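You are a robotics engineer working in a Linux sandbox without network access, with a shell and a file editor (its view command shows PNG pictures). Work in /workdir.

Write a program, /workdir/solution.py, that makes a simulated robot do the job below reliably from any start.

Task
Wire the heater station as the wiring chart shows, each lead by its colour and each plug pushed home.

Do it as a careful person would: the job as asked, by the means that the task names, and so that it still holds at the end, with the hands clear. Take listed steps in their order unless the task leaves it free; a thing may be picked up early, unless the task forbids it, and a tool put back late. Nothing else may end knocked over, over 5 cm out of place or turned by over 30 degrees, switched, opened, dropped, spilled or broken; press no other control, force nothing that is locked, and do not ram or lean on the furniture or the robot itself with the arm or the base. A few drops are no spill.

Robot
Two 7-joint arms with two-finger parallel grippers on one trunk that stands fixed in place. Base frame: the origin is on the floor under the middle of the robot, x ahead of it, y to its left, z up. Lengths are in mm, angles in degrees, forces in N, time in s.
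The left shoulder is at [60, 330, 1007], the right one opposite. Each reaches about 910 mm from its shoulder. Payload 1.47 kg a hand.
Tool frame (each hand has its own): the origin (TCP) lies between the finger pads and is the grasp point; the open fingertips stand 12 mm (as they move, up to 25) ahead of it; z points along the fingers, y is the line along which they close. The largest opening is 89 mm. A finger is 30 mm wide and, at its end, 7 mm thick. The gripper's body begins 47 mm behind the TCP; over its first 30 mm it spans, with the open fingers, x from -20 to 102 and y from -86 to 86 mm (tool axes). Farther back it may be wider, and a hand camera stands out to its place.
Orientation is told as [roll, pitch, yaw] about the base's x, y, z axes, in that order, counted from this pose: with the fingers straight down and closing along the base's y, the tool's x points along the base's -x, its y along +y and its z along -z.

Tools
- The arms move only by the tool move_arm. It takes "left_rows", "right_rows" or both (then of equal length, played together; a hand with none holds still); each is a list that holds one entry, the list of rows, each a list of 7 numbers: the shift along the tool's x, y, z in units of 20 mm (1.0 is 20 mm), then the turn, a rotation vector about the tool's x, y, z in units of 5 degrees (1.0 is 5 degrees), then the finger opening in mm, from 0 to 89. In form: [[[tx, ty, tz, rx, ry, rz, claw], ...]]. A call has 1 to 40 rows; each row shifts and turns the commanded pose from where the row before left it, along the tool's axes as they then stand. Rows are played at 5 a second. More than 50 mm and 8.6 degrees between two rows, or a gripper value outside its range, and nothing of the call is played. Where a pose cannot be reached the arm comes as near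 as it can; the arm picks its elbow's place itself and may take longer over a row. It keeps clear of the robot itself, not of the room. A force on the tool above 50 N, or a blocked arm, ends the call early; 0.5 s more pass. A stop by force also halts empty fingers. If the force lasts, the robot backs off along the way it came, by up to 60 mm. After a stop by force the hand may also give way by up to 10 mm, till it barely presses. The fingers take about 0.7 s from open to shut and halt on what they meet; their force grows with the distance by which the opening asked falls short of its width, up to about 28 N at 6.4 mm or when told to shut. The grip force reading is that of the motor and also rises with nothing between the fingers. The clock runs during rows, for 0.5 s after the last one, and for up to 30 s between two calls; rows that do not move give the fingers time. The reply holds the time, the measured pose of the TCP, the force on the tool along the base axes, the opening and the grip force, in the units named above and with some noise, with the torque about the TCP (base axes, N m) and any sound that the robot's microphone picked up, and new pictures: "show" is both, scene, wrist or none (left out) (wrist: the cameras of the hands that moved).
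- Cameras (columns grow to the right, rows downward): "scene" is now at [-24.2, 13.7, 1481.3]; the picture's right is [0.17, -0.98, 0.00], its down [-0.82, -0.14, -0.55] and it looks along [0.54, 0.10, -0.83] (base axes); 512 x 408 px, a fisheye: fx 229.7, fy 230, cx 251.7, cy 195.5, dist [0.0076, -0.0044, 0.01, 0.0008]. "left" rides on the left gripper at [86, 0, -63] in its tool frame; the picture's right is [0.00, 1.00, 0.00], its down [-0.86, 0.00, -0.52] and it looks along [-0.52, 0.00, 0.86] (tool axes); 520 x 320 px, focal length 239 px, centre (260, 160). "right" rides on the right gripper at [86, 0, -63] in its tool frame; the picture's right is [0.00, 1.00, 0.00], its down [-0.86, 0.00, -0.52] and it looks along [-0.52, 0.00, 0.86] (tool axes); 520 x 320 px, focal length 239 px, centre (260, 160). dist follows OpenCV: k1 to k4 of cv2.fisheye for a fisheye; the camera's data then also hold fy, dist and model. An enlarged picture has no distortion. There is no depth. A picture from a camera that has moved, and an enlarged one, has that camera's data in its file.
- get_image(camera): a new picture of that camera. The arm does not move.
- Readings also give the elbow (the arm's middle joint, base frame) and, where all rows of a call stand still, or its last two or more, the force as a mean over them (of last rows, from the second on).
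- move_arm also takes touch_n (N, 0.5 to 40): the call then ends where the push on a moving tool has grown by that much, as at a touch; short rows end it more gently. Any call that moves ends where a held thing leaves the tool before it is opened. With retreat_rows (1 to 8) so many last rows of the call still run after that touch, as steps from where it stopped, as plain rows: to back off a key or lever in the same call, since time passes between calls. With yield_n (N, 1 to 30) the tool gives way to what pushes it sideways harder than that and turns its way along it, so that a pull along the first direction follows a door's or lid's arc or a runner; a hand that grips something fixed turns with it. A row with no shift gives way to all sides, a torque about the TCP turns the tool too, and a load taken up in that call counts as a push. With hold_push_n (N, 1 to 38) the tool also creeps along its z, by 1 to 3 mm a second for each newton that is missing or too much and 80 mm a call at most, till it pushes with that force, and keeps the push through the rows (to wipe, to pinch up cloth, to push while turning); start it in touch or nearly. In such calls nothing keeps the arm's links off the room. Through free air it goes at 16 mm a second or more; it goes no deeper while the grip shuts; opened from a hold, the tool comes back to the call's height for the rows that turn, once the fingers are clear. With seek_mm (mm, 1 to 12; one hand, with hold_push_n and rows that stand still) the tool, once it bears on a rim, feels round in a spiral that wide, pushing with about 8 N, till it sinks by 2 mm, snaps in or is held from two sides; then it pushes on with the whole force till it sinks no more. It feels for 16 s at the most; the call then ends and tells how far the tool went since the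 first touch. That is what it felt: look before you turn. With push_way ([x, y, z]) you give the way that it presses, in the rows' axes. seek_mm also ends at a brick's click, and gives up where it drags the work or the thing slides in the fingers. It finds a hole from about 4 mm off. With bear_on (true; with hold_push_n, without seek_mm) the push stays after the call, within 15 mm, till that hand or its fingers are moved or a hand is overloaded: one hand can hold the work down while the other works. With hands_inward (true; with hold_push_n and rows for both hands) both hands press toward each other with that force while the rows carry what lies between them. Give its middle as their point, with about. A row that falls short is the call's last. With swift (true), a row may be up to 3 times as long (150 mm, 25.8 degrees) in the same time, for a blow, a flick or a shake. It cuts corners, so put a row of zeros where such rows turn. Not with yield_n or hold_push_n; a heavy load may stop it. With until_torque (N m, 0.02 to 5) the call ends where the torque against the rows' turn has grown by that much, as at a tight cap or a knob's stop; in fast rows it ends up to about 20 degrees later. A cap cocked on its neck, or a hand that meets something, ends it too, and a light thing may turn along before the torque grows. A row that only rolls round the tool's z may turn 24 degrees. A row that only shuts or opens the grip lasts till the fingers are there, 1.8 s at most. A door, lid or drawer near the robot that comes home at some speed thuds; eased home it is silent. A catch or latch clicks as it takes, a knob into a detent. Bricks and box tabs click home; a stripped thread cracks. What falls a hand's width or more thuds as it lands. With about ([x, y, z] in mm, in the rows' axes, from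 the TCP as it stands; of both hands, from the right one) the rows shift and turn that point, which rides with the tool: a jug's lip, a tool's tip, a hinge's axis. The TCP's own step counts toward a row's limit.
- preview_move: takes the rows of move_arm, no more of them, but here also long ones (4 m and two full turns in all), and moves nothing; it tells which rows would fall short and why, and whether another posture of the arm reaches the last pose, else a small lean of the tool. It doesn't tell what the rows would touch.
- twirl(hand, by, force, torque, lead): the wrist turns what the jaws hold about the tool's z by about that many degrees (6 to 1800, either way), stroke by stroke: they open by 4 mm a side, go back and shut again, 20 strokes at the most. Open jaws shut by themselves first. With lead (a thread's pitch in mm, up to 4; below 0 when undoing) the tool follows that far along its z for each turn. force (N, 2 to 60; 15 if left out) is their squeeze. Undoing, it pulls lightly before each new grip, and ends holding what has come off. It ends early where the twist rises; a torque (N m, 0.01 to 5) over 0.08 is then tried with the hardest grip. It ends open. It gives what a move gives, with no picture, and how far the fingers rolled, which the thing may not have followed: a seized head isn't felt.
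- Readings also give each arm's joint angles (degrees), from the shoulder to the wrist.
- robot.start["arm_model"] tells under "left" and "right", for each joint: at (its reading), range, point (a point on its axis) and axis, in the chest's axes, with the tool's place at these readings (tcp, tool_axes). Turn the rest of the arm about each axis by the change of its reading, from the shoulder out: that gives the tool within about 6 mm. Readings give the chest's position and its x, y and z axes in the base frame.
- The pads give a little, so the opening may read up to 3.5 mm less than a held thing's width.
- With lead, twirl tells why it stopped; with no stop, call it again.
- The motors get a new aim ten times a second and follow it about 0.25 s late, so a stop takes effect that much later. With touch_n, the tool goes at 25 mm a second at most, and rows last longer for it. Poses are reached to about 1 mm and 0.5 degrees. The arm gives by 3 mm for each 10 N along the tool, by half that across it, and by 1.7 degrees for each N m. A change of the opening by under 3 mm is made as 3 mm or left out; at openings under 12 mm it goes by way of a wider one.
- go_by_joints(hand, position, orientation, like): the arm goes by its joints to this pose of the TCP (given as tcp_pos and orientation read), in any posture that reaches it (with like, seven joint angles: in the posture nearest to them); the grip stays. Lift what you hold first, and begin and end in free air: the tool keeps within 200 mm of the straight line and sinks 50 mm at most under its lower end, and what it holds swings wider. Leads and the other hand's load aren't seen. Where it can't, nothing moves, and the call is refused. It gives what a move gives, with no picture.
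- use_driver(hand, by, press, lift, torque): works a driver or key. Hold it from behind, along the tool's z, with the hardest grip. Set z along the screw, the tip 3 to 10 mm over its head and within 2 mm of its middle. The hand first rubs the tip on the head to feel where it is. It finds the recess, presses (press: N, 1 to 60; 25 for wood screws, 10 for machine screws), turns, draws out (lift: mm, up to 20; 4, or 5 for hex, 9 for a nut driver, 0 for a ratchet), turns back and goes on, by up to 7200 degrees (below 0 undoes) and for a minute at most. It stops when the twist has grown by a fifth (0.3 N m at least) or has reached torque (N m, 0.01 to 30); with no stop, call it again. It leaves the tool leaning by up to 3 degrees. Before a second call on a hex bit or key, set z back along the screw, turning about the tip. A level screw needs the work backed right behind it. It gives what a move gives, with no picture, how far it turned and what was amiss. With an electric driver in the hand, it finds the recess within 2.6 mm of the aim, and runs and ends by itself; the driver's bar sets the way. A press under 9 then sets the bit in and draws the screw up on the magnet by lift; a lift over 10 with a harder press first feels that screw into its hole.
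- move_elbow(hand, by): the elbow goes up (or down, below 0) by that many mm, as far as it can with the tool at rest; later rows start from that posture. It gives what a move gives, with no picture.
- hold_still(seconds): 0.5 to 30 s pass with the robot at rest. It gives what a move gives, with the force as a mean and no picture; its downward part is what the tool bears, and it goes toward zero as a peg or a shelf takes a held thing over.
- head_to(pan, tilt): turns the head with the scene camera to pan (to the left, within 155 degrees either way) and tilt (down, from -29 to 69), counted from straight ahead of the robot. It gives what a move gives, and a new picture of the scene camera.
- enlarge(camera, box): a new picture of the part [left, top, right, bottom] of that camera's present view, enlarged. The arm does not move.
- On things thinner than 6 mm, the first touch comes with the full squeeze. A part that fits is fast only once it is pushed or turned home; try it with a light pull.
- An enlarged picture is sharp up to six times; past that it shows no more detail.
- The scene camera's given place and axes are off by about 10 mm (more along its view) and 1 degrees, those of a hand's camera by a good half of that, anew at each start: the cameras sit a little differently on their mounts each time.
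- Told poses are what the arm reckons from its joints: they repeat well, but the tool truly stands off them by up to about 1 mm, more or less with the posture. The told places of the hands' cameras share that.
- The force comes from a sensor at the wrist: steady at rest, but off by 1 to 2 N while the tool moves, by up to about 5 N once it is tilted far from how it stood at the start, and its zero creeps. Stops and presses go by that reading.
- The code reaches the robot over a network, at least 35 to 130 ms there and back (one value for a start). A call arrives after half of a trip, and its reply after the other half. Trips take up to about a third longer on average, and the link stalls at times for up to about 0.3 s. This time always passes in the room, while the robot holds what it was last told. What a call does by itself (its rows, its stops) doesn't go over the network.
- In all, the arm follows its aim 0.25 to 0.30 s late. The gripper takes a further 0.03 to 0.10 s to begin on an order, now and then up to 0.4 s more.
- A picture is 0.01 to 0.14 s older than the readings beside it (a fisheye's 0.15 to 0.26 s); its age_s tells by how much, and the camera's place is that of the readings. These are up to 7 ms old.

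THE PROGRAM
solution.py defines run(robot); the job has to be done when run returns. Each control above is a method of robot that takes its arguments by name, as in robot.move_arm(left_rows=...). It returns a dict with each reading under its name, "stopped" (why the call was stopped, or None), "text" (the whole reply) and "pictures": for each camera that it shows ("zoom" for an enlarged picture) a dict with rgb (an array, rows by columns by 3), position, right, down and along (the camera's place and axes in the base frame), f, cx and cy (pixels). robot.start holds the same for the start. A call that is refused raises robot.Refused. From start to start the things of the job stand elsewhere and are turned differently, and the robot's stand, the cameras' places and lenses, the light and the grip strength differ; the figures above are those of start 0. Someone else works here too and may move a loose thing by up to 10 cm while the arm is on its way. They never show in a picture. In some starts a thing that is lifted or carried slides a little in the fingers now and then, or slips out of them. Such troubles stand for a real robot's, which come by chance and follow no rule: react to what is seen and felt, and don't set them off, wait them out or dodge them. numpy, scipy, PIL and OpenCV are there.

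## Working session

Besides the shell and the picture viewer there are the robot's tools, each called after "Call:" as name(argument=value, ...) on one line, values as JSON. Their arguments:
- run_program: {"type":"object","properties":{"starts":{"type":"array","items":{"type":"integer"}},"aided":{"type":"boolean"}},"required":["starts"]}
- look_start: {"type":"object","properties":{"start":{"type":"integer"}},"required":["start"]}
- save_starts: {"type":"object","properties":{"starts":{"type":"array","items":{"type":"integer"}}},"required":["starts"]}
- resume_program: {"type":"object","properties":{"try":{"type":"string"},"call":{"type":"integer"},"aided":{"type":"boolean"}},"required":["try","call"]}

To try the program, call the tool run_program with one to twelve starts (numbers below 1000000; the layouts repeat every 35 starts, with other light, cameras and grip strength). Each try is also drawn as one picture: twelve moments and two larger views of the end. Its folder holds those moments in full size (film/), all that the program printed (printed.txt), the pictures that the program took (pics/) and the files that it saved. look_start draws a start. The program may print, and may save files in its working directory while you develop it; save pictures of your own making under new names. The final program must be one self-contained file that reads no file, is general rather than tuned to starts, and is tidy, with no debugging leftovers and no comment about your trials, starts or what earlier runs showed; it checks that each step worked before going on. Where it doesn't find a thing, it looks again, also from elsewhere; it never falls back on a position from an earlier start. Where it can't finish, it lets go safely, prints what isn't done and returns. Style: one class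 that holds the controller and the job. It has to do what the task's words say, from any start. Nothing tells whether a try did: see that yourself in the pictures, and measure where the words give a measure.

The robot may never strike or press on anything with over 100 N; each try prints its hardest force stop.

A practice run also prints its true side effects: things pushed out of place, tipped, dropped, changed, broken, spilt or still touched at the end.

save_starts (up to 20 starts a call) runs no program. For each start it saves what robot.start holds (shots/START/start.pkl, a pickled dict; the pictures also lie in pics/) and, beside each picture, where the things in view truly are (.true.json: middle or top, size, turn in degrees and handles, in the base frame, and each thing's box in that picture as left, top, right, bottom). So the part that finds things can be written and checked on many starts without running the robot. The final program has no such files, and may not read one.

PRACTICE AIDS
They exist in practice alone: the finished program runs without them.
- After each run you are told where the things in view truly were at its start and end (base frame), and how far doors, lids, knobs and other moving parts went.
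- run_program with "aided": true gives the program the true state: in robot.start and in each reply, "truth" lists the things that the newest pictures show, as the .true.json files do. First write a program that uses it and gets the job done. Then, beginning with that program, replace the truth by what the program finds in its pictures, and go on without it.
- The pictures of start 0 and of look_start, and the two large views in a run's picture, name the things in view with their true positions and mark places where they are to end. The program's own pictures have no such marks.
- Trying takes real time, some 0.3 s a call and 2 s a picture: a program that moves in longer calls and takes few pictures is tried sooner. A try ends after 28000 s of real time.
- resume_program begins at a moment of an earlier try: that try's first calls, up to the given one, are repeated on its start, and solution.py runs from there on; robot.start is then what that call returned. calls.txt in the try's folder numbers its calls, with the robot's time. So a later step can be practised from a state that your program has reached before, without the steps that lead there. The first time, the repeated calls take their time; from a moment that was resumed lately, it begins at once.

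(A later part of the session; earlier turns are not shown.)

```bash
cd /workdir && sed -n 800,1160p solution.py
```

```text
        cells = ((cloud - cloud.min(0)) // 6).astype(int)
        filled = np.zeros(cells.max(0) + 1, bool)
        filled[tuple(cells.T)] = True
        labels = ndimage.label(filled, np.ones((3, 3, 3)))[0]
        lengths = [6 * np.linalg.norm([span.stop - span.start for span in box]) for box in ndimage.find_objects(labels)]
        piece = labels[tuple(cells.T)] - 1
        sizes = np.bincount(piece)
        return cloud[((np.array(lengths) > 75) & (sizes > 60) | (sizes > 0.25 * max(sizes.max(), 400)))[piece]]

    def trace_leads(self, views, around):
        """Note where the leads run: the places that show a lead's colour in at least three views."""
        low = np.array([around[0] - 180, around[1] - 270, self.level - CASE_HEIGHT + 2])
        high = low + [390.0, 540.0, 220.0]
        grid = np.mgrid[tuple(slice(start, end, 3.0) for start, end in zip(low, high))].reshape(3, -1).T

        def read(image, view, points):
            pixels = np.clip(np.rint(self.project(view, points)) + 1, 0, np.array(image.shape[::-1]) + 1).astype(int)
            return np.pad(image, 1)[pixels[:, 1], pixels[:, 0]]

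        marks = np.zeros((0, len(grid)), np.uint8)
        for view in views:
            bits = sum(cv2.dilate(self.lead_pixels(view, colour), np.ones((3, 3), np.uint8)) << bit
                       for bit, colour in enumerate(LEADS))
            marks = np.vstack([marks, read(bits, view, grid)])
            likely = np.count_nonzero(marks, axis=0) + len(views) - len(marks) >= 3
            grid, marks = grid[likely], marks[:, likely]
        above = np.minimum(self.to_solids(grid, board=False), self.to_chart(grid) - 25)
        for bit, colour in enumerate(LEADS):
            if sum(plan["colour"] == colour for plan in self.filled.values()) == 2:
                continue
            old = self.cords.get(colour, np.zeros((0, 3)))
            shown = sum(read(np.ones(view["rgb"].shape[:2], np.uint8), view, old) for view in views)
            new = grid[(above > (4 if LEADS[colour][0] else 10)) & (((marks >> bit) & 1).sum(0) >= 3)]
            new = self.long_pieces(new) if len(new) else new
            unseen = np.any((old < low) | (old > high), axis=1) | (shown < len(views))
            self.cords[colour] = np.vstack([old[unseen], new])

    def arch(self, colour, ends):
        """Points along the bow that a lead's cord makes between its two seated plugs."""
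        first, last = (self.sockets[name] + SLEEVE_END * UP for name in ends)
        share = np.linspace(0, 1, 80)[:, None]
        bows = [first + (3 - 2 * share) * share ** 2 * (last - first) + 4 * share * (1 - share) * height * UP
                for height in range(10, 160, 5)]
        lengths = np.linalg.norm(np.diff(bows, axis=1), axis=2).sum(1)
        return bows[np.abs(lengths + 20 - LEADS[colour][3]).argmin()]

    def thick_spots(self, views, colour):
        """Places where a lead is as thick as a plug, the thickest first."""
        cloud = self.cords[colour]
        if len(cloud) == 0:
            return []
        radii = []
        for view in views:
            inside = cv2.distanceTransform(self.lead_pixels(view, colour), cv2.DIST_L2, 5)
            depth = (cloud - self.camera(view)[0]) @ self.camera(view)[1][:, 2]
            radii.append(np.minimum(self.sample(inside, self.project(view, cloud)) * depth / view["f"], 7.5))
        radius = np.sort(radii, 0)[-3:].mean(0) * 0.7 + np.mean(radii, 0) * 0.3
        spots = []
        while radius.max() > 3.6 and len(spots) < 6:
            spots.append(cloud[radius.argmax()])
            radius[np.linalg.norm(cloud - spots[-1], axis=1) < 22] = 0
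        return spots

    def plug_axes(self, pin):
        """Axes of a plug whose pin points a given way, with one face as nearly up as can be."""
        across = self.unit(np.cross(UP + [1e-3, 0, 0], pin))
        return np.column_stack([pin, across, np.cross(pin, across)])

    def rough_plugs(self, views, colour, spot):
        """The few ways in which a plug about a thick spot best fills the lead's colour."""
        turns = np.arange(400) + 0.5
        rise, bearing = 1 - turns / 200, turns * 2.399963
        flat = np.sqrt(1 - rise ** 2)
        pins = np.column_stack([flat * np.cos(bearing), flat * np.sin(bearing), rise])
        pins, fronts = np.tile(pins, (3, 1)), np.vstack([spot + reach * pins for reach in (7.0, 12.0, 17.0)])
        probes = np.array([(x, y, 1.0) for x in (-3, -9, -15, -21) for y in (-4.5, 0, 4.5)]
                          + [(x, 0, 2.0) for x in (-27, -31, -35, -39)]
                          + [(x, y, -0.8) for x in (-3, -9, -15, -21) for y in (-11, 11)]
                          + [(x, y, -1.0) for x in (-31, -36) for y in (-6, 6)]
                          + [(x, y, -1.5) for x in (6, 10) for y in (-4, 4)])
        scores = 0.0
        for view in views:
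            sideways = self.unit(np.cross(pins, spot - self.camera(view)[0]))
            points = fronts[:, None] + probes[:, :1] * pins[:, None] + probes[:, 1:2] * sideways[:, None]
            scores = scores + self.sample(self.lead_mask(view, colour), self.project(view, points)) @ probes[:, 2]
        guesses = []
        for _ in range(3):
            best = scores.argmax()
            guesses.append((fronts[best], self.plug_axes(pins[best])))
            scores[pins @ pins[best] > 0.85] = -np.inf
        return guesses

    def outline(self, view, plug):
        """Points of a plug's outline as a view sees it, and the outward normals there."""
        eye = self.camera(view)[0]
        inner = PLUG_HALF - PLUG_ROUNDING
        ends = (PLUG_ROUNDING - PLUG_LENGTH, -PLUG_ROUNDING)
        corners = np.array(list(itertools.product(ends, (-inner, inner), (-inner, inner))))
        balls, ways = [], []
        for first, second in itertools.combinations(corners, 2):
            if np.count_nonzero(first - second) == 1:
                shares = np.linspace(0, 1, 10 if first[0] != second[0] else 5)
                balls += [(*(first + share * (second - first)), PLUG_ROUNDING) for share in shares]
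                ways += [second - first] * len(shares)
        of_body = len(balls)
        balls += [(x, 0, 0, np.interp(-x, (PLUG_LENGTH, SLEEVE_END), (SLEEVE_FOOT, SLEEVE_RIM)))
                  for x in (-27.5, -29.5, -31.5, -33.5)]
        ways += [(1.0, 0.0, 0.0)] * 4
        balls, ways, corners = np.array(balls), self.unit(np.array(ways) @ plug[1].T), plug[0] + corners @ plug[1].T
        centres = plug[0] + balls[:, :3] @ plug[1].T
        normals = np.cross(ways, self.unit(centres - eye))
        sideways_on = np.tile(np.linalg.norm(normals, axis=1) > 0.3, 2)
        normals, body = self.unit(np.vstack([normals, -normals])), np.tile(np.arange(len(balls)) < of_body, 2)
        centres = np.vstack([centres, centres])
        points = centres + np.tile(balls[:, 3:], (2, 1)) * normals
        bounding = body & ((normals @ (corners - eye).T).max(1) < 0.02)
        beside_body = ((points - eye) @ normals[bounding].T).max(1) > PLUG_ROUNDING + 1.0
        keep = (bounding | (~body & beside_body)) & sideways_on
        return points[keep], normals[keep]

    def edge_shifts(self, view, colour, points, normals, reach):
        """How far out along each normal the lead's colour ends, and how clearly."""
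        shifts = np.arange(-reach - 1.5, reach + 1.51, 0.1)
        pixels = self.project(view, points[:, None] + shifts[:, None] * normals[:, None])
        profile = self.sample(self.lead_mask(view, colour), pixels)
        blur = max(0.3, 0.7 * np.linalg.norm(points[0] - self.camera(view)[0]) / view["f"])
        fall = -ndimage.gaussian_filter1d(profile, blur * 10, axis=1, order=1, mode="nearest")[:, 15:-15] * blur * 35
        best = (fall * (1 - 0.3 * (shifts[15:-15] / reach) ** 2)).argmax(1)
        within = (best > 0) & (best < fall.shape[1] - 1)
        return shifts[15:-15][best], self.ramp(fall[np.arange(len(best)), best], 0.15, 0.5) * within

    def fit_plug(self, views, colour, plug, doubt=(30, 30, 30, 60, 60, 60), reaches=(5, 4, 3, 2.5, 2, 1.5, 1.5, 1.2)):
        """Fit a plug's outline to the views.  Gives the pose and the share of the outline that fits.

        doubt says how far the given pose may be off, along and about the plug's own axes."""
        start, slides = plug, np.zeros((len(views), 3))
        view_doubt = np.full(slides.size, 0.6 if len(views) > 1 else 1e-3)
        firmness = 1 / np.concatenate([doubt[:3], np.radians(doubt[3:]), view_doubt])
        for reach in reaches:
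            centre = plug[0] + plug[1] @ PLUG_MIDDLE
            so_far = np.concatenate([(centre - start[0]) @ start[1] - PLUG_MIDDLE,
                                     Rotation.from_matrix(start[1].T @ plug[1]).as_rotvec(), slides.ravel()])
            terms, wanted, fits = [np.diag(firmness)], [-so_far * firmness], []
            for index, view in enumerate(views):
                points, normals = self.outline(view, plug)
                shifts, clearness = self.edge_shifts(view, colour, points + slides[index], normals, reach)
                weights = np.sqrt(clearness) / np.hypot(1.0, shifts / (0.35 * reach)) / 0.6
                term = np.zeros((len(points), len(firmness)))
                term[:, :3], term[:, 3:6] = normals @ start[1], np.cross(points - centre, normals) @ plug[1]
                term[:, 6 + 3 * index:9 + 3 * index] = normals
                terms.append(term * weights[:, None])
                wanted.append(shifts * weights)
                fits.append(np.mean(clearness * np.exp(-(shifts / 0.9) ** 2)))
            change = np.linalg.lstsq(np.vstack(terms), np.concatenate(wanted), rcond=None)[0]
            axes = plug[1] @ Rotation.from_rotvec(change[3:6]).as_matrix()
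            plug = (centre + start[1] @ change[:3] - axes @ PLUG_MIDDLE, axes)
            slides += change[6:].reshape(-1, 3)
        return plug, float(np.mean(sorted(fits)[-3:]))

    def best_plug(self, views, colour, spot):
        fits = [self.fit_plug(views, colour, (place, axes @ self.turn("x", roll)))
                for place, axes in self.rough_plugs(views, colour, spot) for roll in (0, 45)]
        return max(fits, key=lambda fit: fit[1])

    # ------------------------------------------------------------------ planning

    def grip(self, lean, depth, roll=0.0):
        """The tool's pose in a plug's frame: leaning toward the cord, the fingers short of the pin's face."""
        sine, cosine = np.sin(np.radians(lean)), np.cos(np.radians(lean))
        place = np.array([-3.0 - FINGER_TIP * sine - FINGER_HALF * cosine, 0.0,
                          FINGER_TIP * cosine + FINGER_HALF * sine - depth])
        axes = np.array([[-cosine, 0.0, sine], [0.0, 1.0, 0.0], [-sine, 0.0, -cosine]])
        return self.compose((np.zeros(3), self.turn("x", roll)), (place, axes))

    @staticmethod
    def backed(pose, distance):
        return pose[0] - distance * pose[1][:, 2], pose[1]

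    def deepest_grip(self, plug, lean, roll):
        """The grip that covers most of the plug's sides while the fingers stay off what it lies on."""
        depths = np.arange(11.0, 2.4, -0.5)
        poses = [self.compose(plug, self.grip(lean, depth, roll)) for depth in depths]
        free = self.hand_room(poses, OPEN_TO_TAKE, self.to_solids) > 1.2
        return (self.grip(lean, depths[free.argmax()], roll), depths[free.argmax()]) if free.any() else (None, 0.0)

    def grasps(self, colour, plug):
        """Ways to take a plug, as (cost, lean, roll, grip): the best two for each lean."""
        centre, cord = plug[0] + plug[1] @ PLUG_MIDDLE, self.cords[colour]
        others = self.to_cords(but=colour)
        own = self.to_cloud(cord[np.linalg.norm(cord - centre, axis=1) > 45])
        between = np.array([(x, y, z) for x in (-12, 0, 12) for y in (-11, 11) for z in (8, 15, 22)])
        options = []
        for lean in (18.0, 24.0, 30.0, 36.0):
            found = []
            for roll in np.degrees(np.arctan2(-plug[1][2, 1], plug[1][2, 2])) + np.arange(-60.0, 61.0, 7.5):
                grip, depth = self.deepest_grip(plug, lean, roll)
                if grip is None:
                    continue
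                pose = self.compose(plug, grip)
                poses = [self.backed(pose, back) for back in (0, 20, 45)]
                solid = self.crowding(poses, OPEN_TO_TAKE, self.to_solids).max()
                if solid > 0.8 or pose[1][2, 2] > -0.45:
                    continue
                covered = min(depth + 3.0, 11.0) / np.tan(np.radians(lean))
                cost = 3 * solid + 1.2 * min(self.crowding(poses, OPEN_TO_TAKE, others).max(), 1.3) \
                    + 0.8 * self.crowding(poses, OPEN_TO_TAKE, own).max() \
                    + 3.0 * (others(pose[0] + between @ pose[1].T).min() < 3) \
                    + (((roll + 45) % 90 - 45) / 25) ** 2 + max(0.0, 22 - covered) / 10 + 1.5 * (1 + pose[1][2, 2])
                found.append((cost, lean, roll, grip))
            options += sorted(found, key=lambda option: option[0])[:2]
        return options

    def seated(self, socket, heading, held, height=0.0):
        """The tool's pose that holds a plug upright over a socket; held is the plug's pose in the tool."""
        pin = held[1][:, 0]
        ahead = self.unit(UP - pin * pin[2])
        way = self.turn("z", heading)[:, 0]
        axes = np.column_stack([-UP, way, np.cross(-UP, way)]) @ np.column_stack([pin, ahead, np.cross(pin, ahead)]).T
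        return self.sockets[socket] + height * UP - axes @ held[0], axes

    def landing_cost(self, colour, free, socket):
        """How awkwardly the free plug of a lead will lie once the other one is in this socket."""
        offset = (free[0] - self.sockets[socket]) * [1, 1, 0]
        span, distance = LEADS[colour][3] - 50.0, np.linalg.norm(offset)
        place = free[0] - offset * max(0.0, 1 - span / distance)
        camera = 0.4 * place + 0.6 * self.sockets[socket] + 90 * UP
        return (max(0.0, 70 - self.to_solids(place, board=False)) / 25) ** 2 + max(0.0, span - 30 - distance) / 30 \
            + 1.5 * (1 - self.unit(offset) @ free[1][:, 0]) + (90 - self.to_cords(but=colour)(camera)) / 20

    def seat_costs(self, colour, socket, headings, held, other_end):
        """For each heading of the hand at a socket: how cramped it is there, and how badly the cord runs."""
        poses = [self.seated(socket, heading, held) for heading in headings]
        others = self.to_cords(but=colour)
        ways = [poses, [self.backed(pose, 25) for pose in poses], [self.backed(pose, 50) for pose in poses]]
        solid = np.max([self.crowding(way, OPEN_TO_LEAVE, self.to_solids) for way in ways], 0)
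        soft = np.max([self.crowding(way, OPEN_TO_LEAVE, others) for way in ways], 0)
        bearing = np.degrees(np.arctan2(*(other_end - self.sockets[socket])[1::-1]))
        apart = np.abs((headings - bearing) % 360 - 180)
        costs = 3 * solid + soft + (np.maximum(0, 90 - apart) / 45) ** 2 + (headings / 70) ** 2
        return np.where(solid > 0.8, np.inf, costs)

    def steepened(self, axes, slope):
        """Tool axes tipped about the fingers' closing line till the fingers slope down at least so much."""
        return axes @ self.turn("y", min(0.0, np.degrees(np.arctan2(-axes[2, 2], axes[2, 0])) - slope))

    def sight_pose(self, plan, held, stand=SIGHT):
        """Where the hand waits before a socket, on the side that its cord comes from."""
        back, aside, height = stand
        socket, way = self.sockets[plan["socket"]], self.turn("z", plan["heading"])
        side = np.sign((plan["other end"] - socket) @ way[:, 1])
        axes = self.steepened(self.seated(plan["socket"], plan["heading"], held)[1], 40.0)
        return socket + way @ [-back, side * aside, height] - axes @ held[0], axes

    def leaving(self, pose):
        """The poses by which the open hand draws back along its fingers, then rises clear of the cords."""
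        place, axes = self.backed(pose, 45)
        rise = UP * max(0.0, self.level + 170 - place[2])
        return [(place, axes), (place - 35.0 * axes[:, 2] * [1, 1, 0] + rise, self.steepened(axes, 55.0))]

    def carry_way(self, plan, held, start, swerve, height):
        """Tool poses that take the held plug from where it lies to before its socket."""
        first, last = self.compose(start, held), self.compose(self.sight_pose(plan, held), held)
        line = (last[0] - first[0]) * [1, 1, 0]
        aloft = np.array([*first[0][:2], self.level + height])
        spin = Rotation.from_matrix(last[1] @ first[1].T).as_rotvec()
        stations = [(first[0] + 35 * UP, 0.0), (aloft + 0.1 * line, 0.3),
                    (aloft + 0.55 * line + swerve * self.unit(np.cross(UP, line)), 0.85),
                    (aloft + line - 20 * self.turn("z", plan["heading"])[:, 0], 1.0), (last[0], 1.0)]
        return [self.compose((place, Rotation.from_rotvec(share * spin).as_matrix() @ first[1]), self.invert(held))
                for place, share in stations]

    def best_carry(self, plan, held, start):
        """The way with most room for the hand that neither strains the cord nor drags it round things."""
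        colour, anchor = plan["colour"], plan["other end"]
        others = self.to_cords(but=colour)
        options = []
        for swerve, height in itertools.product((0, 50, -50, 100, -100), (45, 75, 110, 150)):
            way = self.carry_way(plan, held, start, swerve, height)
            poses = self.along(way, 25, 15)
            tips = np.array([self.compose(pose, held)[0] for pose in poses])
            solid = max(self.crowding(poses, 14.0, self.to_solids).max(), 1.5 - self.to_solids(tips).min() / 20)
            cost = 6 * solid + self.crowding(poses, 14.0, others).max() + self.crowding(poses, 14.0, others).mean() \
                + abs(swerve) / 150 + height / 150
            if plan["anchored"]:
                def to_anchor(points):
                    return self.to_post(points, anchor, 12.0, 110.0)
                stretch = np.linalg.norm(tips - anchor, axis=1)
                cost += 1.5 * self.crowding(poses, 14.0, to_anchor).max() + max(0.0, 45 - to_anchor(tips).min()) / 30 \
                    + max(0.0, stretch.max() - max(LEADS[colour][3] - 45, stretch[0] + 5)) / 8
            if solid < 0.9:
                options.append((cost, way))
        return min(options, key=lambda option: option[0])[1] if options else None

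    def whole_way(self, plan, held, start):
        """The tool's poses from the grasp to the hand's leaving the seated plug."""
        carry = self.best_carry(plan, held, start)
        home = self.seated(plan["socket"], plan["heading"], held)
        return carry and [start, *carry, (home[0] + 32 * UP, home[1]), home, *self.leaving(home)]

    def start_postures(self, hand, ways):
        """For each way (as many poses each) a posture from which the arm can follow it, or None."""
        places, axes = (np.array([[pose[part] for pose in way] for way in ways]) for part in (0, 1))
        first, fine = self.solve(hand, places[:, 0], axes[:, 0], self.seed_postures(hand, places[:, 0], axes[:, 0]), 30)
        joints = first
        for index in range(1, places.shape[1]):
            joints, arrived = self.solve(hand, places[:, index], axes[:, index], joints, 8)
            fine &= arrived & (self.arm_room(hand, joints) > 5)
        return [posture if good else None for posture, good in zip(first, fine)]

    def arm_cost(self, hand, plug, socket, heading):
        """How far an arm has to reach across, and how tightly it has to fold before the socket."""
        wrist = self.sockets[socket] - 280 * self.turn("z", heading)[:, 0] + 110 * UP
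        folded = max(0.0, 400 - np.linalg.norm(wrist - SHOULDER[hand]))
        return max(0.0, 60 - SIDE[hand] * (plug[0][1] + self.sockets[socket][1]) / 2) / 120 + (folded / 80) ** 2

    def plans(self, colour, plugs, sockets, anchor):
        """Ways to bring one of the plugs into one of the sockets, the most promising first."""
        headings, options = np.arange(-90.0, 91.0, 10.0), []
        usual = self.invert(self.grip(24.0, 9.0))
        anyway = {name: min(3.0, *self.seat_costs(colour, name, headings, usual, self.sockets[name] + [100, 0, 0]))
                  for name in sockets}
        for plug in plugs:
            free = next((other for other in plugs if other is not plug), None)
            landing = {socket: self.landing_cost(colour, free, socket) if free else 0.0 for socket in sockets}
            for cost, lean, roll, grip in self.grasps(colour, plug):
                for socket in sockets:
                    other_end = self.sockets[anchor] if anchor else free[0] if free else plug[0] - 250 * plug[1][:, 0]
                    costs = cost + self.seat_costs(colour, socket, headings, self.invert(grip), other_end)
                    costs += landing[socket] - anyway[socket] + 0.5 * self.failures * self.dice.random()
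                    for hand, (heading, total) in itertools.product(HANDS, zip(headings, costs)):
                        total += self.arm_cost(hand, plug, socket, heading)
                        options.append({"cost": total, "colour": colour, "hand": hand,
                                        "plug": plug, "lean": lean, "roll": roll, "grip": grip, "socket": socket,
                                        "heading": heading, "other end": other_end, "anchored": bool(anchor)})
        options = sorted((plan for plan in options if np.isfinite(plan["cost"])), key=lambda plan: plan["cost"])
        for first in range(0, len(options), 60):
            batch = options[first:first + 60]
            for hand in HANDS:
                own, ways = [plan for plan in batch if plan["hand"] == hand], []
                for plan in own:
                    start, held = self.compose(plan["plug"], plan["grip"]), self.invert(plan["grip"])
                    ways.append([self.backed(start, 45), start, *self.carry_way(plan, held, start, 0, 75),
                                 self.seated(plan["socket"], plan["heading"], held)])
                for plan, posture in zip(own, self.start_postures(hand, ways) if own else []):
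                    plan["posture"] = posture
            yield from (plan for plan in batch if plan["posture"] is not None)

    # ------------------------------------------------------------------ one plug

    def hand_for(self, point):
        """The hand that is to look at a point, with the other one out of its way."""
        if SIDE[self.busy] * point[1] < -50:
            self.busy = HANDS[1 - HANDS.index(self.busy)]
        self.make_way(self.busy)
        if self.claw[self.busy] < 80:
            self.set_fingers(self.busy, 89)
        return self.busy

    def is_loose(self, plug):
        """Whether a plug is neither one of the seated ones nor upright on a device."""
        middle = plug[0] + plug[1] @ PLUG_MIDDLE
```

```bash
cd /workdir && sed -n 1160,1500p solution.py
```

```text
        middle = plug[0] + plug[1] @ PLUG_MIDDLE
        upright = plug[1][2, 0] < -0.95 and abs(plug[0][2] - self.level) < 8
        return not upright and all(np.linalg.norm(middle - self.sockets[name] - 13 * UP) > 13 for name in self.filled)

    def find_plugs(self, colour, count, aim):
        """Look for the loose plugs of a lead, from other places too if they are not all seen."""
        front = self.middle_of("controller") + [-110, 0, 10 - CASE_HEIGHT]
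        aims = [aim] + [front + [ahead, aside, 0] for ahead in (0, 110) for aside in (0, 220, -220)]
        tried, plugs = [], []
        while aims and len(plugs) < count:
            aim = aims.pop(0)
            if any(np.linalg.norm(aim - other) < 45 for other in tried):
                continue
            tried.append(aim)
            views = self.look_round(self.hand_for(aim), aim)
            if len(views) < 3:
                continue
            self.trace_leads(views, aim)
            fits = [self.best_plug(views, colour, spot) for spot in self.thick_spots(views, colour)]
            for plug, share in sorted(fits, key=lambda fit: -fit[1]):
                is_new = all(np.linalg.norm(plug[0] - other[0]) > 26 for other in plugs)
                if share > 0.5 and is_new and self.is_loose(plug):
                    plugs.append(plug)
            if len(self.cords[colour]) > 50 and len(tried) < 3:
                aims.insert(0, np.array([*np.median(self.cords[colour], 0)[:2], front[2]]))
        return plugs[:count]

    def look_closer(self, colour, plug):
        """A plug's pose from enlarged views, or None if it isn't there."""
        middle = plug[0] + plug[1] @ PLUG_MIDDLE
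        views = self.look_round(self.hand_for(middle), middle, 85)
        if len(views) < 2:
            return plug
        fits = [self.fit_plug(views, colour, (plug[0], plug[1] @ self.turn("x", roll))) for roll in (0, 30, 60)]
        closer, share = max(fits + [self.best_plug(views, colour, middle)], key=lambda fit: fit[1])
        return closer if share > 0.45 else None

    def approach(self, colour, sockets, anchor, aim):
        """Find a loose plug, plan its way and bring a hand over it.  Gives the plan, or None."""
        plugs = self.find_plugs(colour, len(sockets), aim)
        plan = next(self.plans(colour, plugs, sockets, anchor), None)
        closer = plan and self.look_closer(colour, plan["plug"])
        if closer is None:
            return None
        plugs = [closer if plug is plan["plug"] else plug for plug in plugs]
        plans = (plan for plan in self.plans(colour, plugs, sockets, anchor) if plan["plug"] is closer)
        for plan in itertools.islice(plans, 16):
            hand, start = plan["hand"], self.compose(closer, plan["grip"])
            way = self.whole_way(plan, self.invert(plan["grip"]), start)
            if way and self.make_way(hand):
                self.busy = hand
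                if self.claw[hand] != OPEN_TO_TAKE:
                    self.set_fingers(hand, OPEN_TO_TAKE)
                if self.travel(hand, self.backed(start, 45), plan["posture"]) and self.in_reach(hand, *way):
                    return plan
        return None

    def sight_plug(self, hand, colour, plug):
        """Refit a plug's pose to an enlarged view from where the hand stands."""
        middle = plug[0] + plug[1] @ PLUG_MIDDLE
        view = self.close_up(hand, middle, 50)
        view["range"] = np.linalg.norm(middle - self.camera(view)[0])
        return self.fit_plug([view], colour, plug, (1.2, 1.2, 0.7, 8, 2, 4), (4, 3, 2.5, 2, 1.5, 1.2, 1.0, 0.8, 0.8))

    def holding(self, hand):
        return 10.5 < self.state[hand + "_finger_gap"] < 18.5

    def take(self, plan):
        """Check that the plug still lies there and grip it.  Gives its pose in the tool, or None."""
        hand = plan["hand"]
        plug, share = self.sight_plug(hand, plan["colour"], plan["plug"])
        twist = np.degrees(Rotation.from_matrix(plan["plug"][1].T @ plug[1]).as_rotvec()[0])
        grip = max((self.deepest_grip(plug, plan["lean"], plan["roll"] - back) for back in (0.0, twist)),
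                   key=lambda option: option[1])[0]
        if share < 0.3 or grip is None:
            return None
        grasp = self.compose(plug, grip)
        if not self.move(hand, self.backed(grasp, 20), step=10, touch_n=5):
            return None
        self.move(hand, grasp, step=3, touch_n=4)
        if np.linalg.norm(self.pose(hand)[0] - grasp[0]) > 2.5:
            return None
        held = self.compose(self.invert(self.pose(hand)), plug)
        self.set_fingers(hand, 0)
        pin = self.unit(held[1][:, 0] * [1, 0, 1])
        square = np.column_stack([pin, [0, 1, 0], np.cross(pin, [0, 1, 0])])
        return (held[0] * [1, 0, 1], square) if self.holding(hand) else None

    def force(self, hand):
        return np.array(self.state[hand + "_wrist_force"], float)

    def carried_freely(self, plan):
        """Whether the plug is still in the fingers, with its cord slack."""
        return self.holding(plan["hand"]) and np.linalg.norm(self.force(plan["hand"]) - plan["slack"]) < 6.0

    def carry(self, plan, *poses, step=10.0):
        """Take the held plug from pose to pose; False if it bumps, is lost or pulls at its cord."""
        return all(self.move(plan["hand"], pose, step=step, turn_step=4, touch_n=6) and self.carried_freely(plan)
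                   for pose in poses)

    def sight_socket(self, plan):
        """Find the socket afresh with the camera that also sees the held plug."""
        hand, name = plan["hand"], plan["socket"]
        for back, aside, height in (SIGHT, (48, -28, 38), (66, 40, 45), (66, -40, 45), (70, 0, 35)):
            pose = self.sight_pose(plan, plan["held"], (back, aside, height))
            if self.crowding([pose], 14.0, self.to_solids)[0] > 0.8:
                continue
            if not self.carry(plan, pose):
                return False
            view = self.close_up(hand, self.sockets[name], 70)
            for socket in self.find_sockets(view, self.sockets[name], 24, 24, step=0.25):
                if np.linalg.norm(socket["place"] - self.sockets[name]) < 12:
                    self.sockets[name] = socket["place"]
                    return True
        self.sockets_moved = True
        return False

    def sight_held(self, hand, held):
        """The plug's pose in the fingers, by its sleeve's rim and foot and its front edge; None if they don't show."""
        tool, middle = self.pose(hand), held[0] + held[1] @ PLUG_MIDDLE
        view = self.close_up(hand, tool[0] + tool[1] @ middle, 50)
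        logs = cv2.GaussianBlur(np.log(view["rgb"] + 20.0), (0, 0), 1.0)
        eye = self.compose(self.invert(tool), self.camera(view))
        shifts = np.array([self.unit(np.cross([0, 1, 0], middle - eye[0])), [0, 1, 0]])
        along = np.linspace(-1, 1, 11)
        rim, foot = (np.column_stack([0 * along, np.sin(span * along), np.cos(span * along)]) for span in (0.9, 1.7))
        front = np.tile([0.6, 0.0, 0.8], (len(along), 1))
        edge = [-PLUG_ROUNDING, 0, PLUG_HALF - PLUG_ROUNDING] + np.outer(along, [0, 3.5, 0]) + PLUG_ROUNDING * front
        marks = np.vstack([[-SLEEVE_END, 0, 0] + SLEEVE_RIM * rim, [-PLUG_LENGTH, 0, 0] + SLEEVE_FOOT * foot, edge])
        across = 0.3 * np.vstack([rim, foot, front])
        best = np.zeros(3)
        for spans, steps in (((8, 5, 36), (1 / 3, 0.5, 1.2)), ((0.3, 0.5, 1.2), (0.05, 0.1, 0.2))):
            grid = np.mgrid[tuple(slice(-span, span + 1e-6, step) for span, step in zip(spans, steps))]
            trials = best + grid.reshape(3, -1).T
            axes = self.turn("y", trials[:, 2:]) @ held[1]
            places = middle + trials[:, :2] @ shifts - axes @ PLUG_MIDDLE
            outer, inner = (self.project(view, places[:, None] + points @ axes.transpose(0, 2, 1), eye)
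                            for points in (marks + across, marks - across))
            rise = np.stack([self.sample(plane, outer) - self.sample(plane, inner) for plane in cv2.split(logs)], -1)
            rise = rise.reshape(len(trials), 3, len(along), 3) / 0.25
            shade = np.tanh(rise.mean(3)).mean(2)
            scores = np.column_stack([-shade[:, 0], shade[:, 1], np.tanh(np.linalg.norm(rise[:, 2].mean(1), axis=1))])
            index = (scores.sum(1) - 0.05 * np.linalg.norm(trials / [2, 2, 8], axis=1)).argmax()
            best = trials[index]
        return (places[index], axes[index]) if scores[index].sum() > 1.5 and scores[index].min() > 0.3 else None

    def height_of(self, plan):
        """How far the held plug's face stands above its socket."""
        return self.compose(self.pose(plan["hand"]), plan["held"])[0][2] - self.sockets[plan["socket"]][2]

    def press(self, plan, limit):
        """Press down step by step, up to a limit or till the plug sits firmly home.  Gives how far it sank in touch.

        The hand gives way to side forces, but not so far that it would shove the device along,
        and it takes back the tilt that the load gives to its wrist."""
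        hand, upright = plan["hand"], self.seated(plan["socket"], plan["heading"], plan["held"])[1]
        start, heights = self.pose(hand)[0], []
        for _ in range(24):
            push, height = self.force(hand) - plan["rest"], self.height_of(plan)
            heights += [height] * int(push[2] > 2)
            astray = np.linalg.norm((self.pose(hand)[0] - start)[:2]) > 6 or height < -3 or not self.holding(hand)
            if astray or push[2] > (FIRM_PUSH if "snap" in self.heard else limit):
                break
            place, axes = self.aim[hand]
            tilt = np.clip(0.7 * Rotation.from_matrix(upright @ self.pose(hand)[1].T).as_rotvec(), -0.015, 0.015)
            shift = [*np.clip(0.25 * push[:2], -1, 1), -2.0]
            self.move(hand, (place + shift, Rotation.from_rotvec(tilt).as_matrix() @ axes))
        return np.ptp(heights) if heights else 0.0

    def line_up(self, plan):
        """Hold the plug upright over its socket, by how it really sits in the fingers, with room for the hand."""
        pin, changes = LEADS[plan["colour"]][2], np.arange(-20.0, 21.0, 5.0)
        for _ in range(3):
            over = [self.seated(plan["socket"], plan["heading"], plan["held"], pin + gap) for gap in (22, 12)]
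            if not self.carry(plan, *over, step=5):
                return False
            held = self.sight_held(plan["hand"], plan["held"])
            if held is None and self.failures < 2:
                return False
            before, plan["held"] = plan["held"], held or plan["held"]
            crowding = self.crowding([self.seated(plan["socket"], plan["heading"] + change, plan["held"], 1.0)
                                      for change in changes], 14.0, self.to_solids)
            plan["heading"] += changes[(np.maximum(crowding, 0.8) + np.abs(changes) / 200).argmin()]
            if crowding.min() > 1.05:
                return False
            if self.angle_between(before[1], plan["held"][1]) < 9:
                return True
        return False

    def find_hole(self, plan):
        """Set the plug down lightly, and if need be again round about, till its pin goes in.

        It is lifted between the tries, since rubbing would drag the light devices along."""
        hand, pin = plan["hand"], LEADS[plan["colour"]][2]
        place, axes = self.seated(plan["socket"], plan["heading"], plan["held"], pin + 5)
        if not self.carry(plan, (place, axes), step=3):
            return False
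        place = place + np.clip(place - self.pose(hand)[0], -2, 2)
        self.heard = ""
        for bearing, reach in [(0, 0.0)] + [(plan["heading"] + change, 3.0) for change in (0, 180, 60, 240, 120, 300)]:
            above = (place + reach * self.turn("z", bearing)[:, 0], axes)
            self.move(hand, above)
            plan["rest"] = self.force(hand)
            if self.press(plan, LIGHT_PUSH) > 1.5 or "snap" in self.heard or not self.holding(hand):
                return self.holding(hand)
            self.move(hand, above)
        return False

    def push_home(self, plan):
        """Push the plug whose pin has gone in; True once it has snapped home."""
        hand = plan["hand"]
        self.press(plan, FULL_PUSH)
        plan["strained"] = self.force(hand)[2] - plan["rest"][2] > FIRM_PUSH + 4
        self.move(hand, self.pose(hand))
        return "snap" in self.heard

    def press_again(self, plan):
        """Grip a plug that stands in its socket and press it; True if it snaps home."""
        hand = plan["hand"]
        pose = self.seated(plan["socket"], plan["heading"], plan["held"], 4.0)
        back, aloft = self.leaving(pose)
        self.make_way(hand)
        self.set_fingers(hand, OPEN_TO_LEAVE)
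        if not self.travel(hand, aloft):
            return False
        self.heard = ""
        if self.move(hand, back, pose, step=10, touch_n=5):
            plan["rest"] = self.force(hand)
            self.set_fingers(hand, 0)
            self.push_home(plan)
        self.withdraw(hand, OPEN_TO_LEAVE)
        return "snap" in self.heard

    def withdraw(self, hand, opening):
        """Let go and leave."""
        self.set_fingers(hand, opening)
        back, aloft = self.leaving(self.aim[hand])
        if not self.move(hand, back, step=10, touch_n=6):
            self.move(hand, back, step=10, touch_n=6)
        self.move(hand, aloft, touch_n=6)

    def put_back(self, hand, way):
        """Take the held plug back along the way that it came."""
        place, axes = self.pose(hand)
        poses = self.along(way, 15, 4)
        nearest = np.argmin([np.linalg.norm(pose[0] - place) + self.angle_between(pose[1], axes) for pose in poses])
        self.move(hand, (place + 15 * UP, axes), *poses[nearest::-1], (way[0][0] + 3 * UP, way[0][1]), touch_n=7)

    def plug_in(self, plan):
        """Take a plug, carry it to its socket, push it home and let go; True if it is in.

        One that went in hard was held askew, and is pressed once more with a fresh grip."""
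        hand, plan["held"] = plan["hand"], self.take(plan)
        start = self.aim[hand]
        way = plan["held"] and self.best_carry(plan, plan["held"], start)
        if way:
            lifted = self.move(hand, way[0], step=5, touch_n=8)
            plan["slack"] = self.force(hand)
            stages = (self.sight_socket, self.line_up, self.find_hole, self.push_home)
            if lifted and self.carry(plan, *way[1:], step=15) and all(stage(plan) for stage in stages):
                self.withdraw(hand, OPEN_TO_LEAVE)
                if plan["strained"]:
                    self.press_again(plan)
                return True
            if self.holding(hand):
                self.put_back(hand, [start, *way])
        left_in_socket = "rest" in plan and np.linalg.norm(self.pose(hand)[0] - self.sockets[plan["socket"]]) < 60
        self.withdraw(hand, OPEN_TO_LEAVE if left_in_socket else OPEN_TO_TAKE)
        return left_in_socket and self.press_again(plan)

    # ------------------------------------------------------------------ the job

    def wire(self, colour, ends):
        """Seat both plugs of a lead, with some tries to spare."""
        known = self.cords.get(colour, ())
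        before_sockets = np.mean([self.sockets[name] for name in ends], 0) - [110, 0, 0]
        middle = np.median(known, 0) + [40, 0, 0] if len(known) > 200 else before_sockets
        self.failures = 0
        while self.failures < 5:
            sockets = [name for name in ends if name not in self.filled]
            if not sockets:
                self.cords[colour] = self.arch(colour, ends)
                return
            aim = np.array([*middle[:2], self.level - CASE_HEIGHT + 15])
            plan = self.approach(colour, sockets, next((name for name in ends if name in self.filled), None), aim)
            if plan and self.plug_in(plan):
                self.filled[plan["socket"]], self.cords[colour] = plan, np.zeros((0, 3))
                socket = self.sockets[plan["socket"]]
                middle = socket + 130 * self.unit((plan["other end"] - socket) * [1, 1, 0])
            else:
                self.failures += 1
                self.park(self.busy)
            if self.sockets_moved:
                self.inspect()

    def work(self):
        """Find the sockets, read the chart, wire every lead and check; gives what is left undone."""
        if not self.survey():
            return ["the sockets could not all be found"]
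        self.wiring = self.read_chart()
        if not self.wiring:
            return ["the wiring chart could not be read"]
        for _ in range(3):
            for colour, ends in self.wiring.items():
                self.wire(colour, ends)
            self.inspect()
            if self.popped:
                self.popped = False
                for plan in self.filled.values():
                    self.press_again(plan)
            if len(self.filled) == len(self.sockets):
                break
        return self.missing()

    def missing(self):
        return [f"the {colour} lead is not in socket {name[1] + 1} of the {name[0]}"
                for colour, ends in self.wiring.items() for name in ends if name not in self.filled]

    def clear_hands(self):
        """Let go of whatever is held and take both hands away."""
        for hand in HANDS:
            if self.claw[hand] == 0:
                self.withdraw(hand, OPEN_TO_TAKE)
            self.park(hand)

    def run(self):
        try:
            undone = self.work()
        except self.robot.Refused as refusal:
            undone = [f"a call was refused: {refusal}", *self.missing()]
        self.clear_hands()
        print("Not done: " + "; ".join(undone) if undone else "All five leads are wired as the chart shows.")


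def run(robot):
    Wiring(robot).run()
```

```bash
cd /workdir && cp solution.py dev/final_030.py && md5sum solution.py && grep -c "truth" solution.py
```

```text
79e777f87afdfb97b39b593699965653  solution.py
0
```

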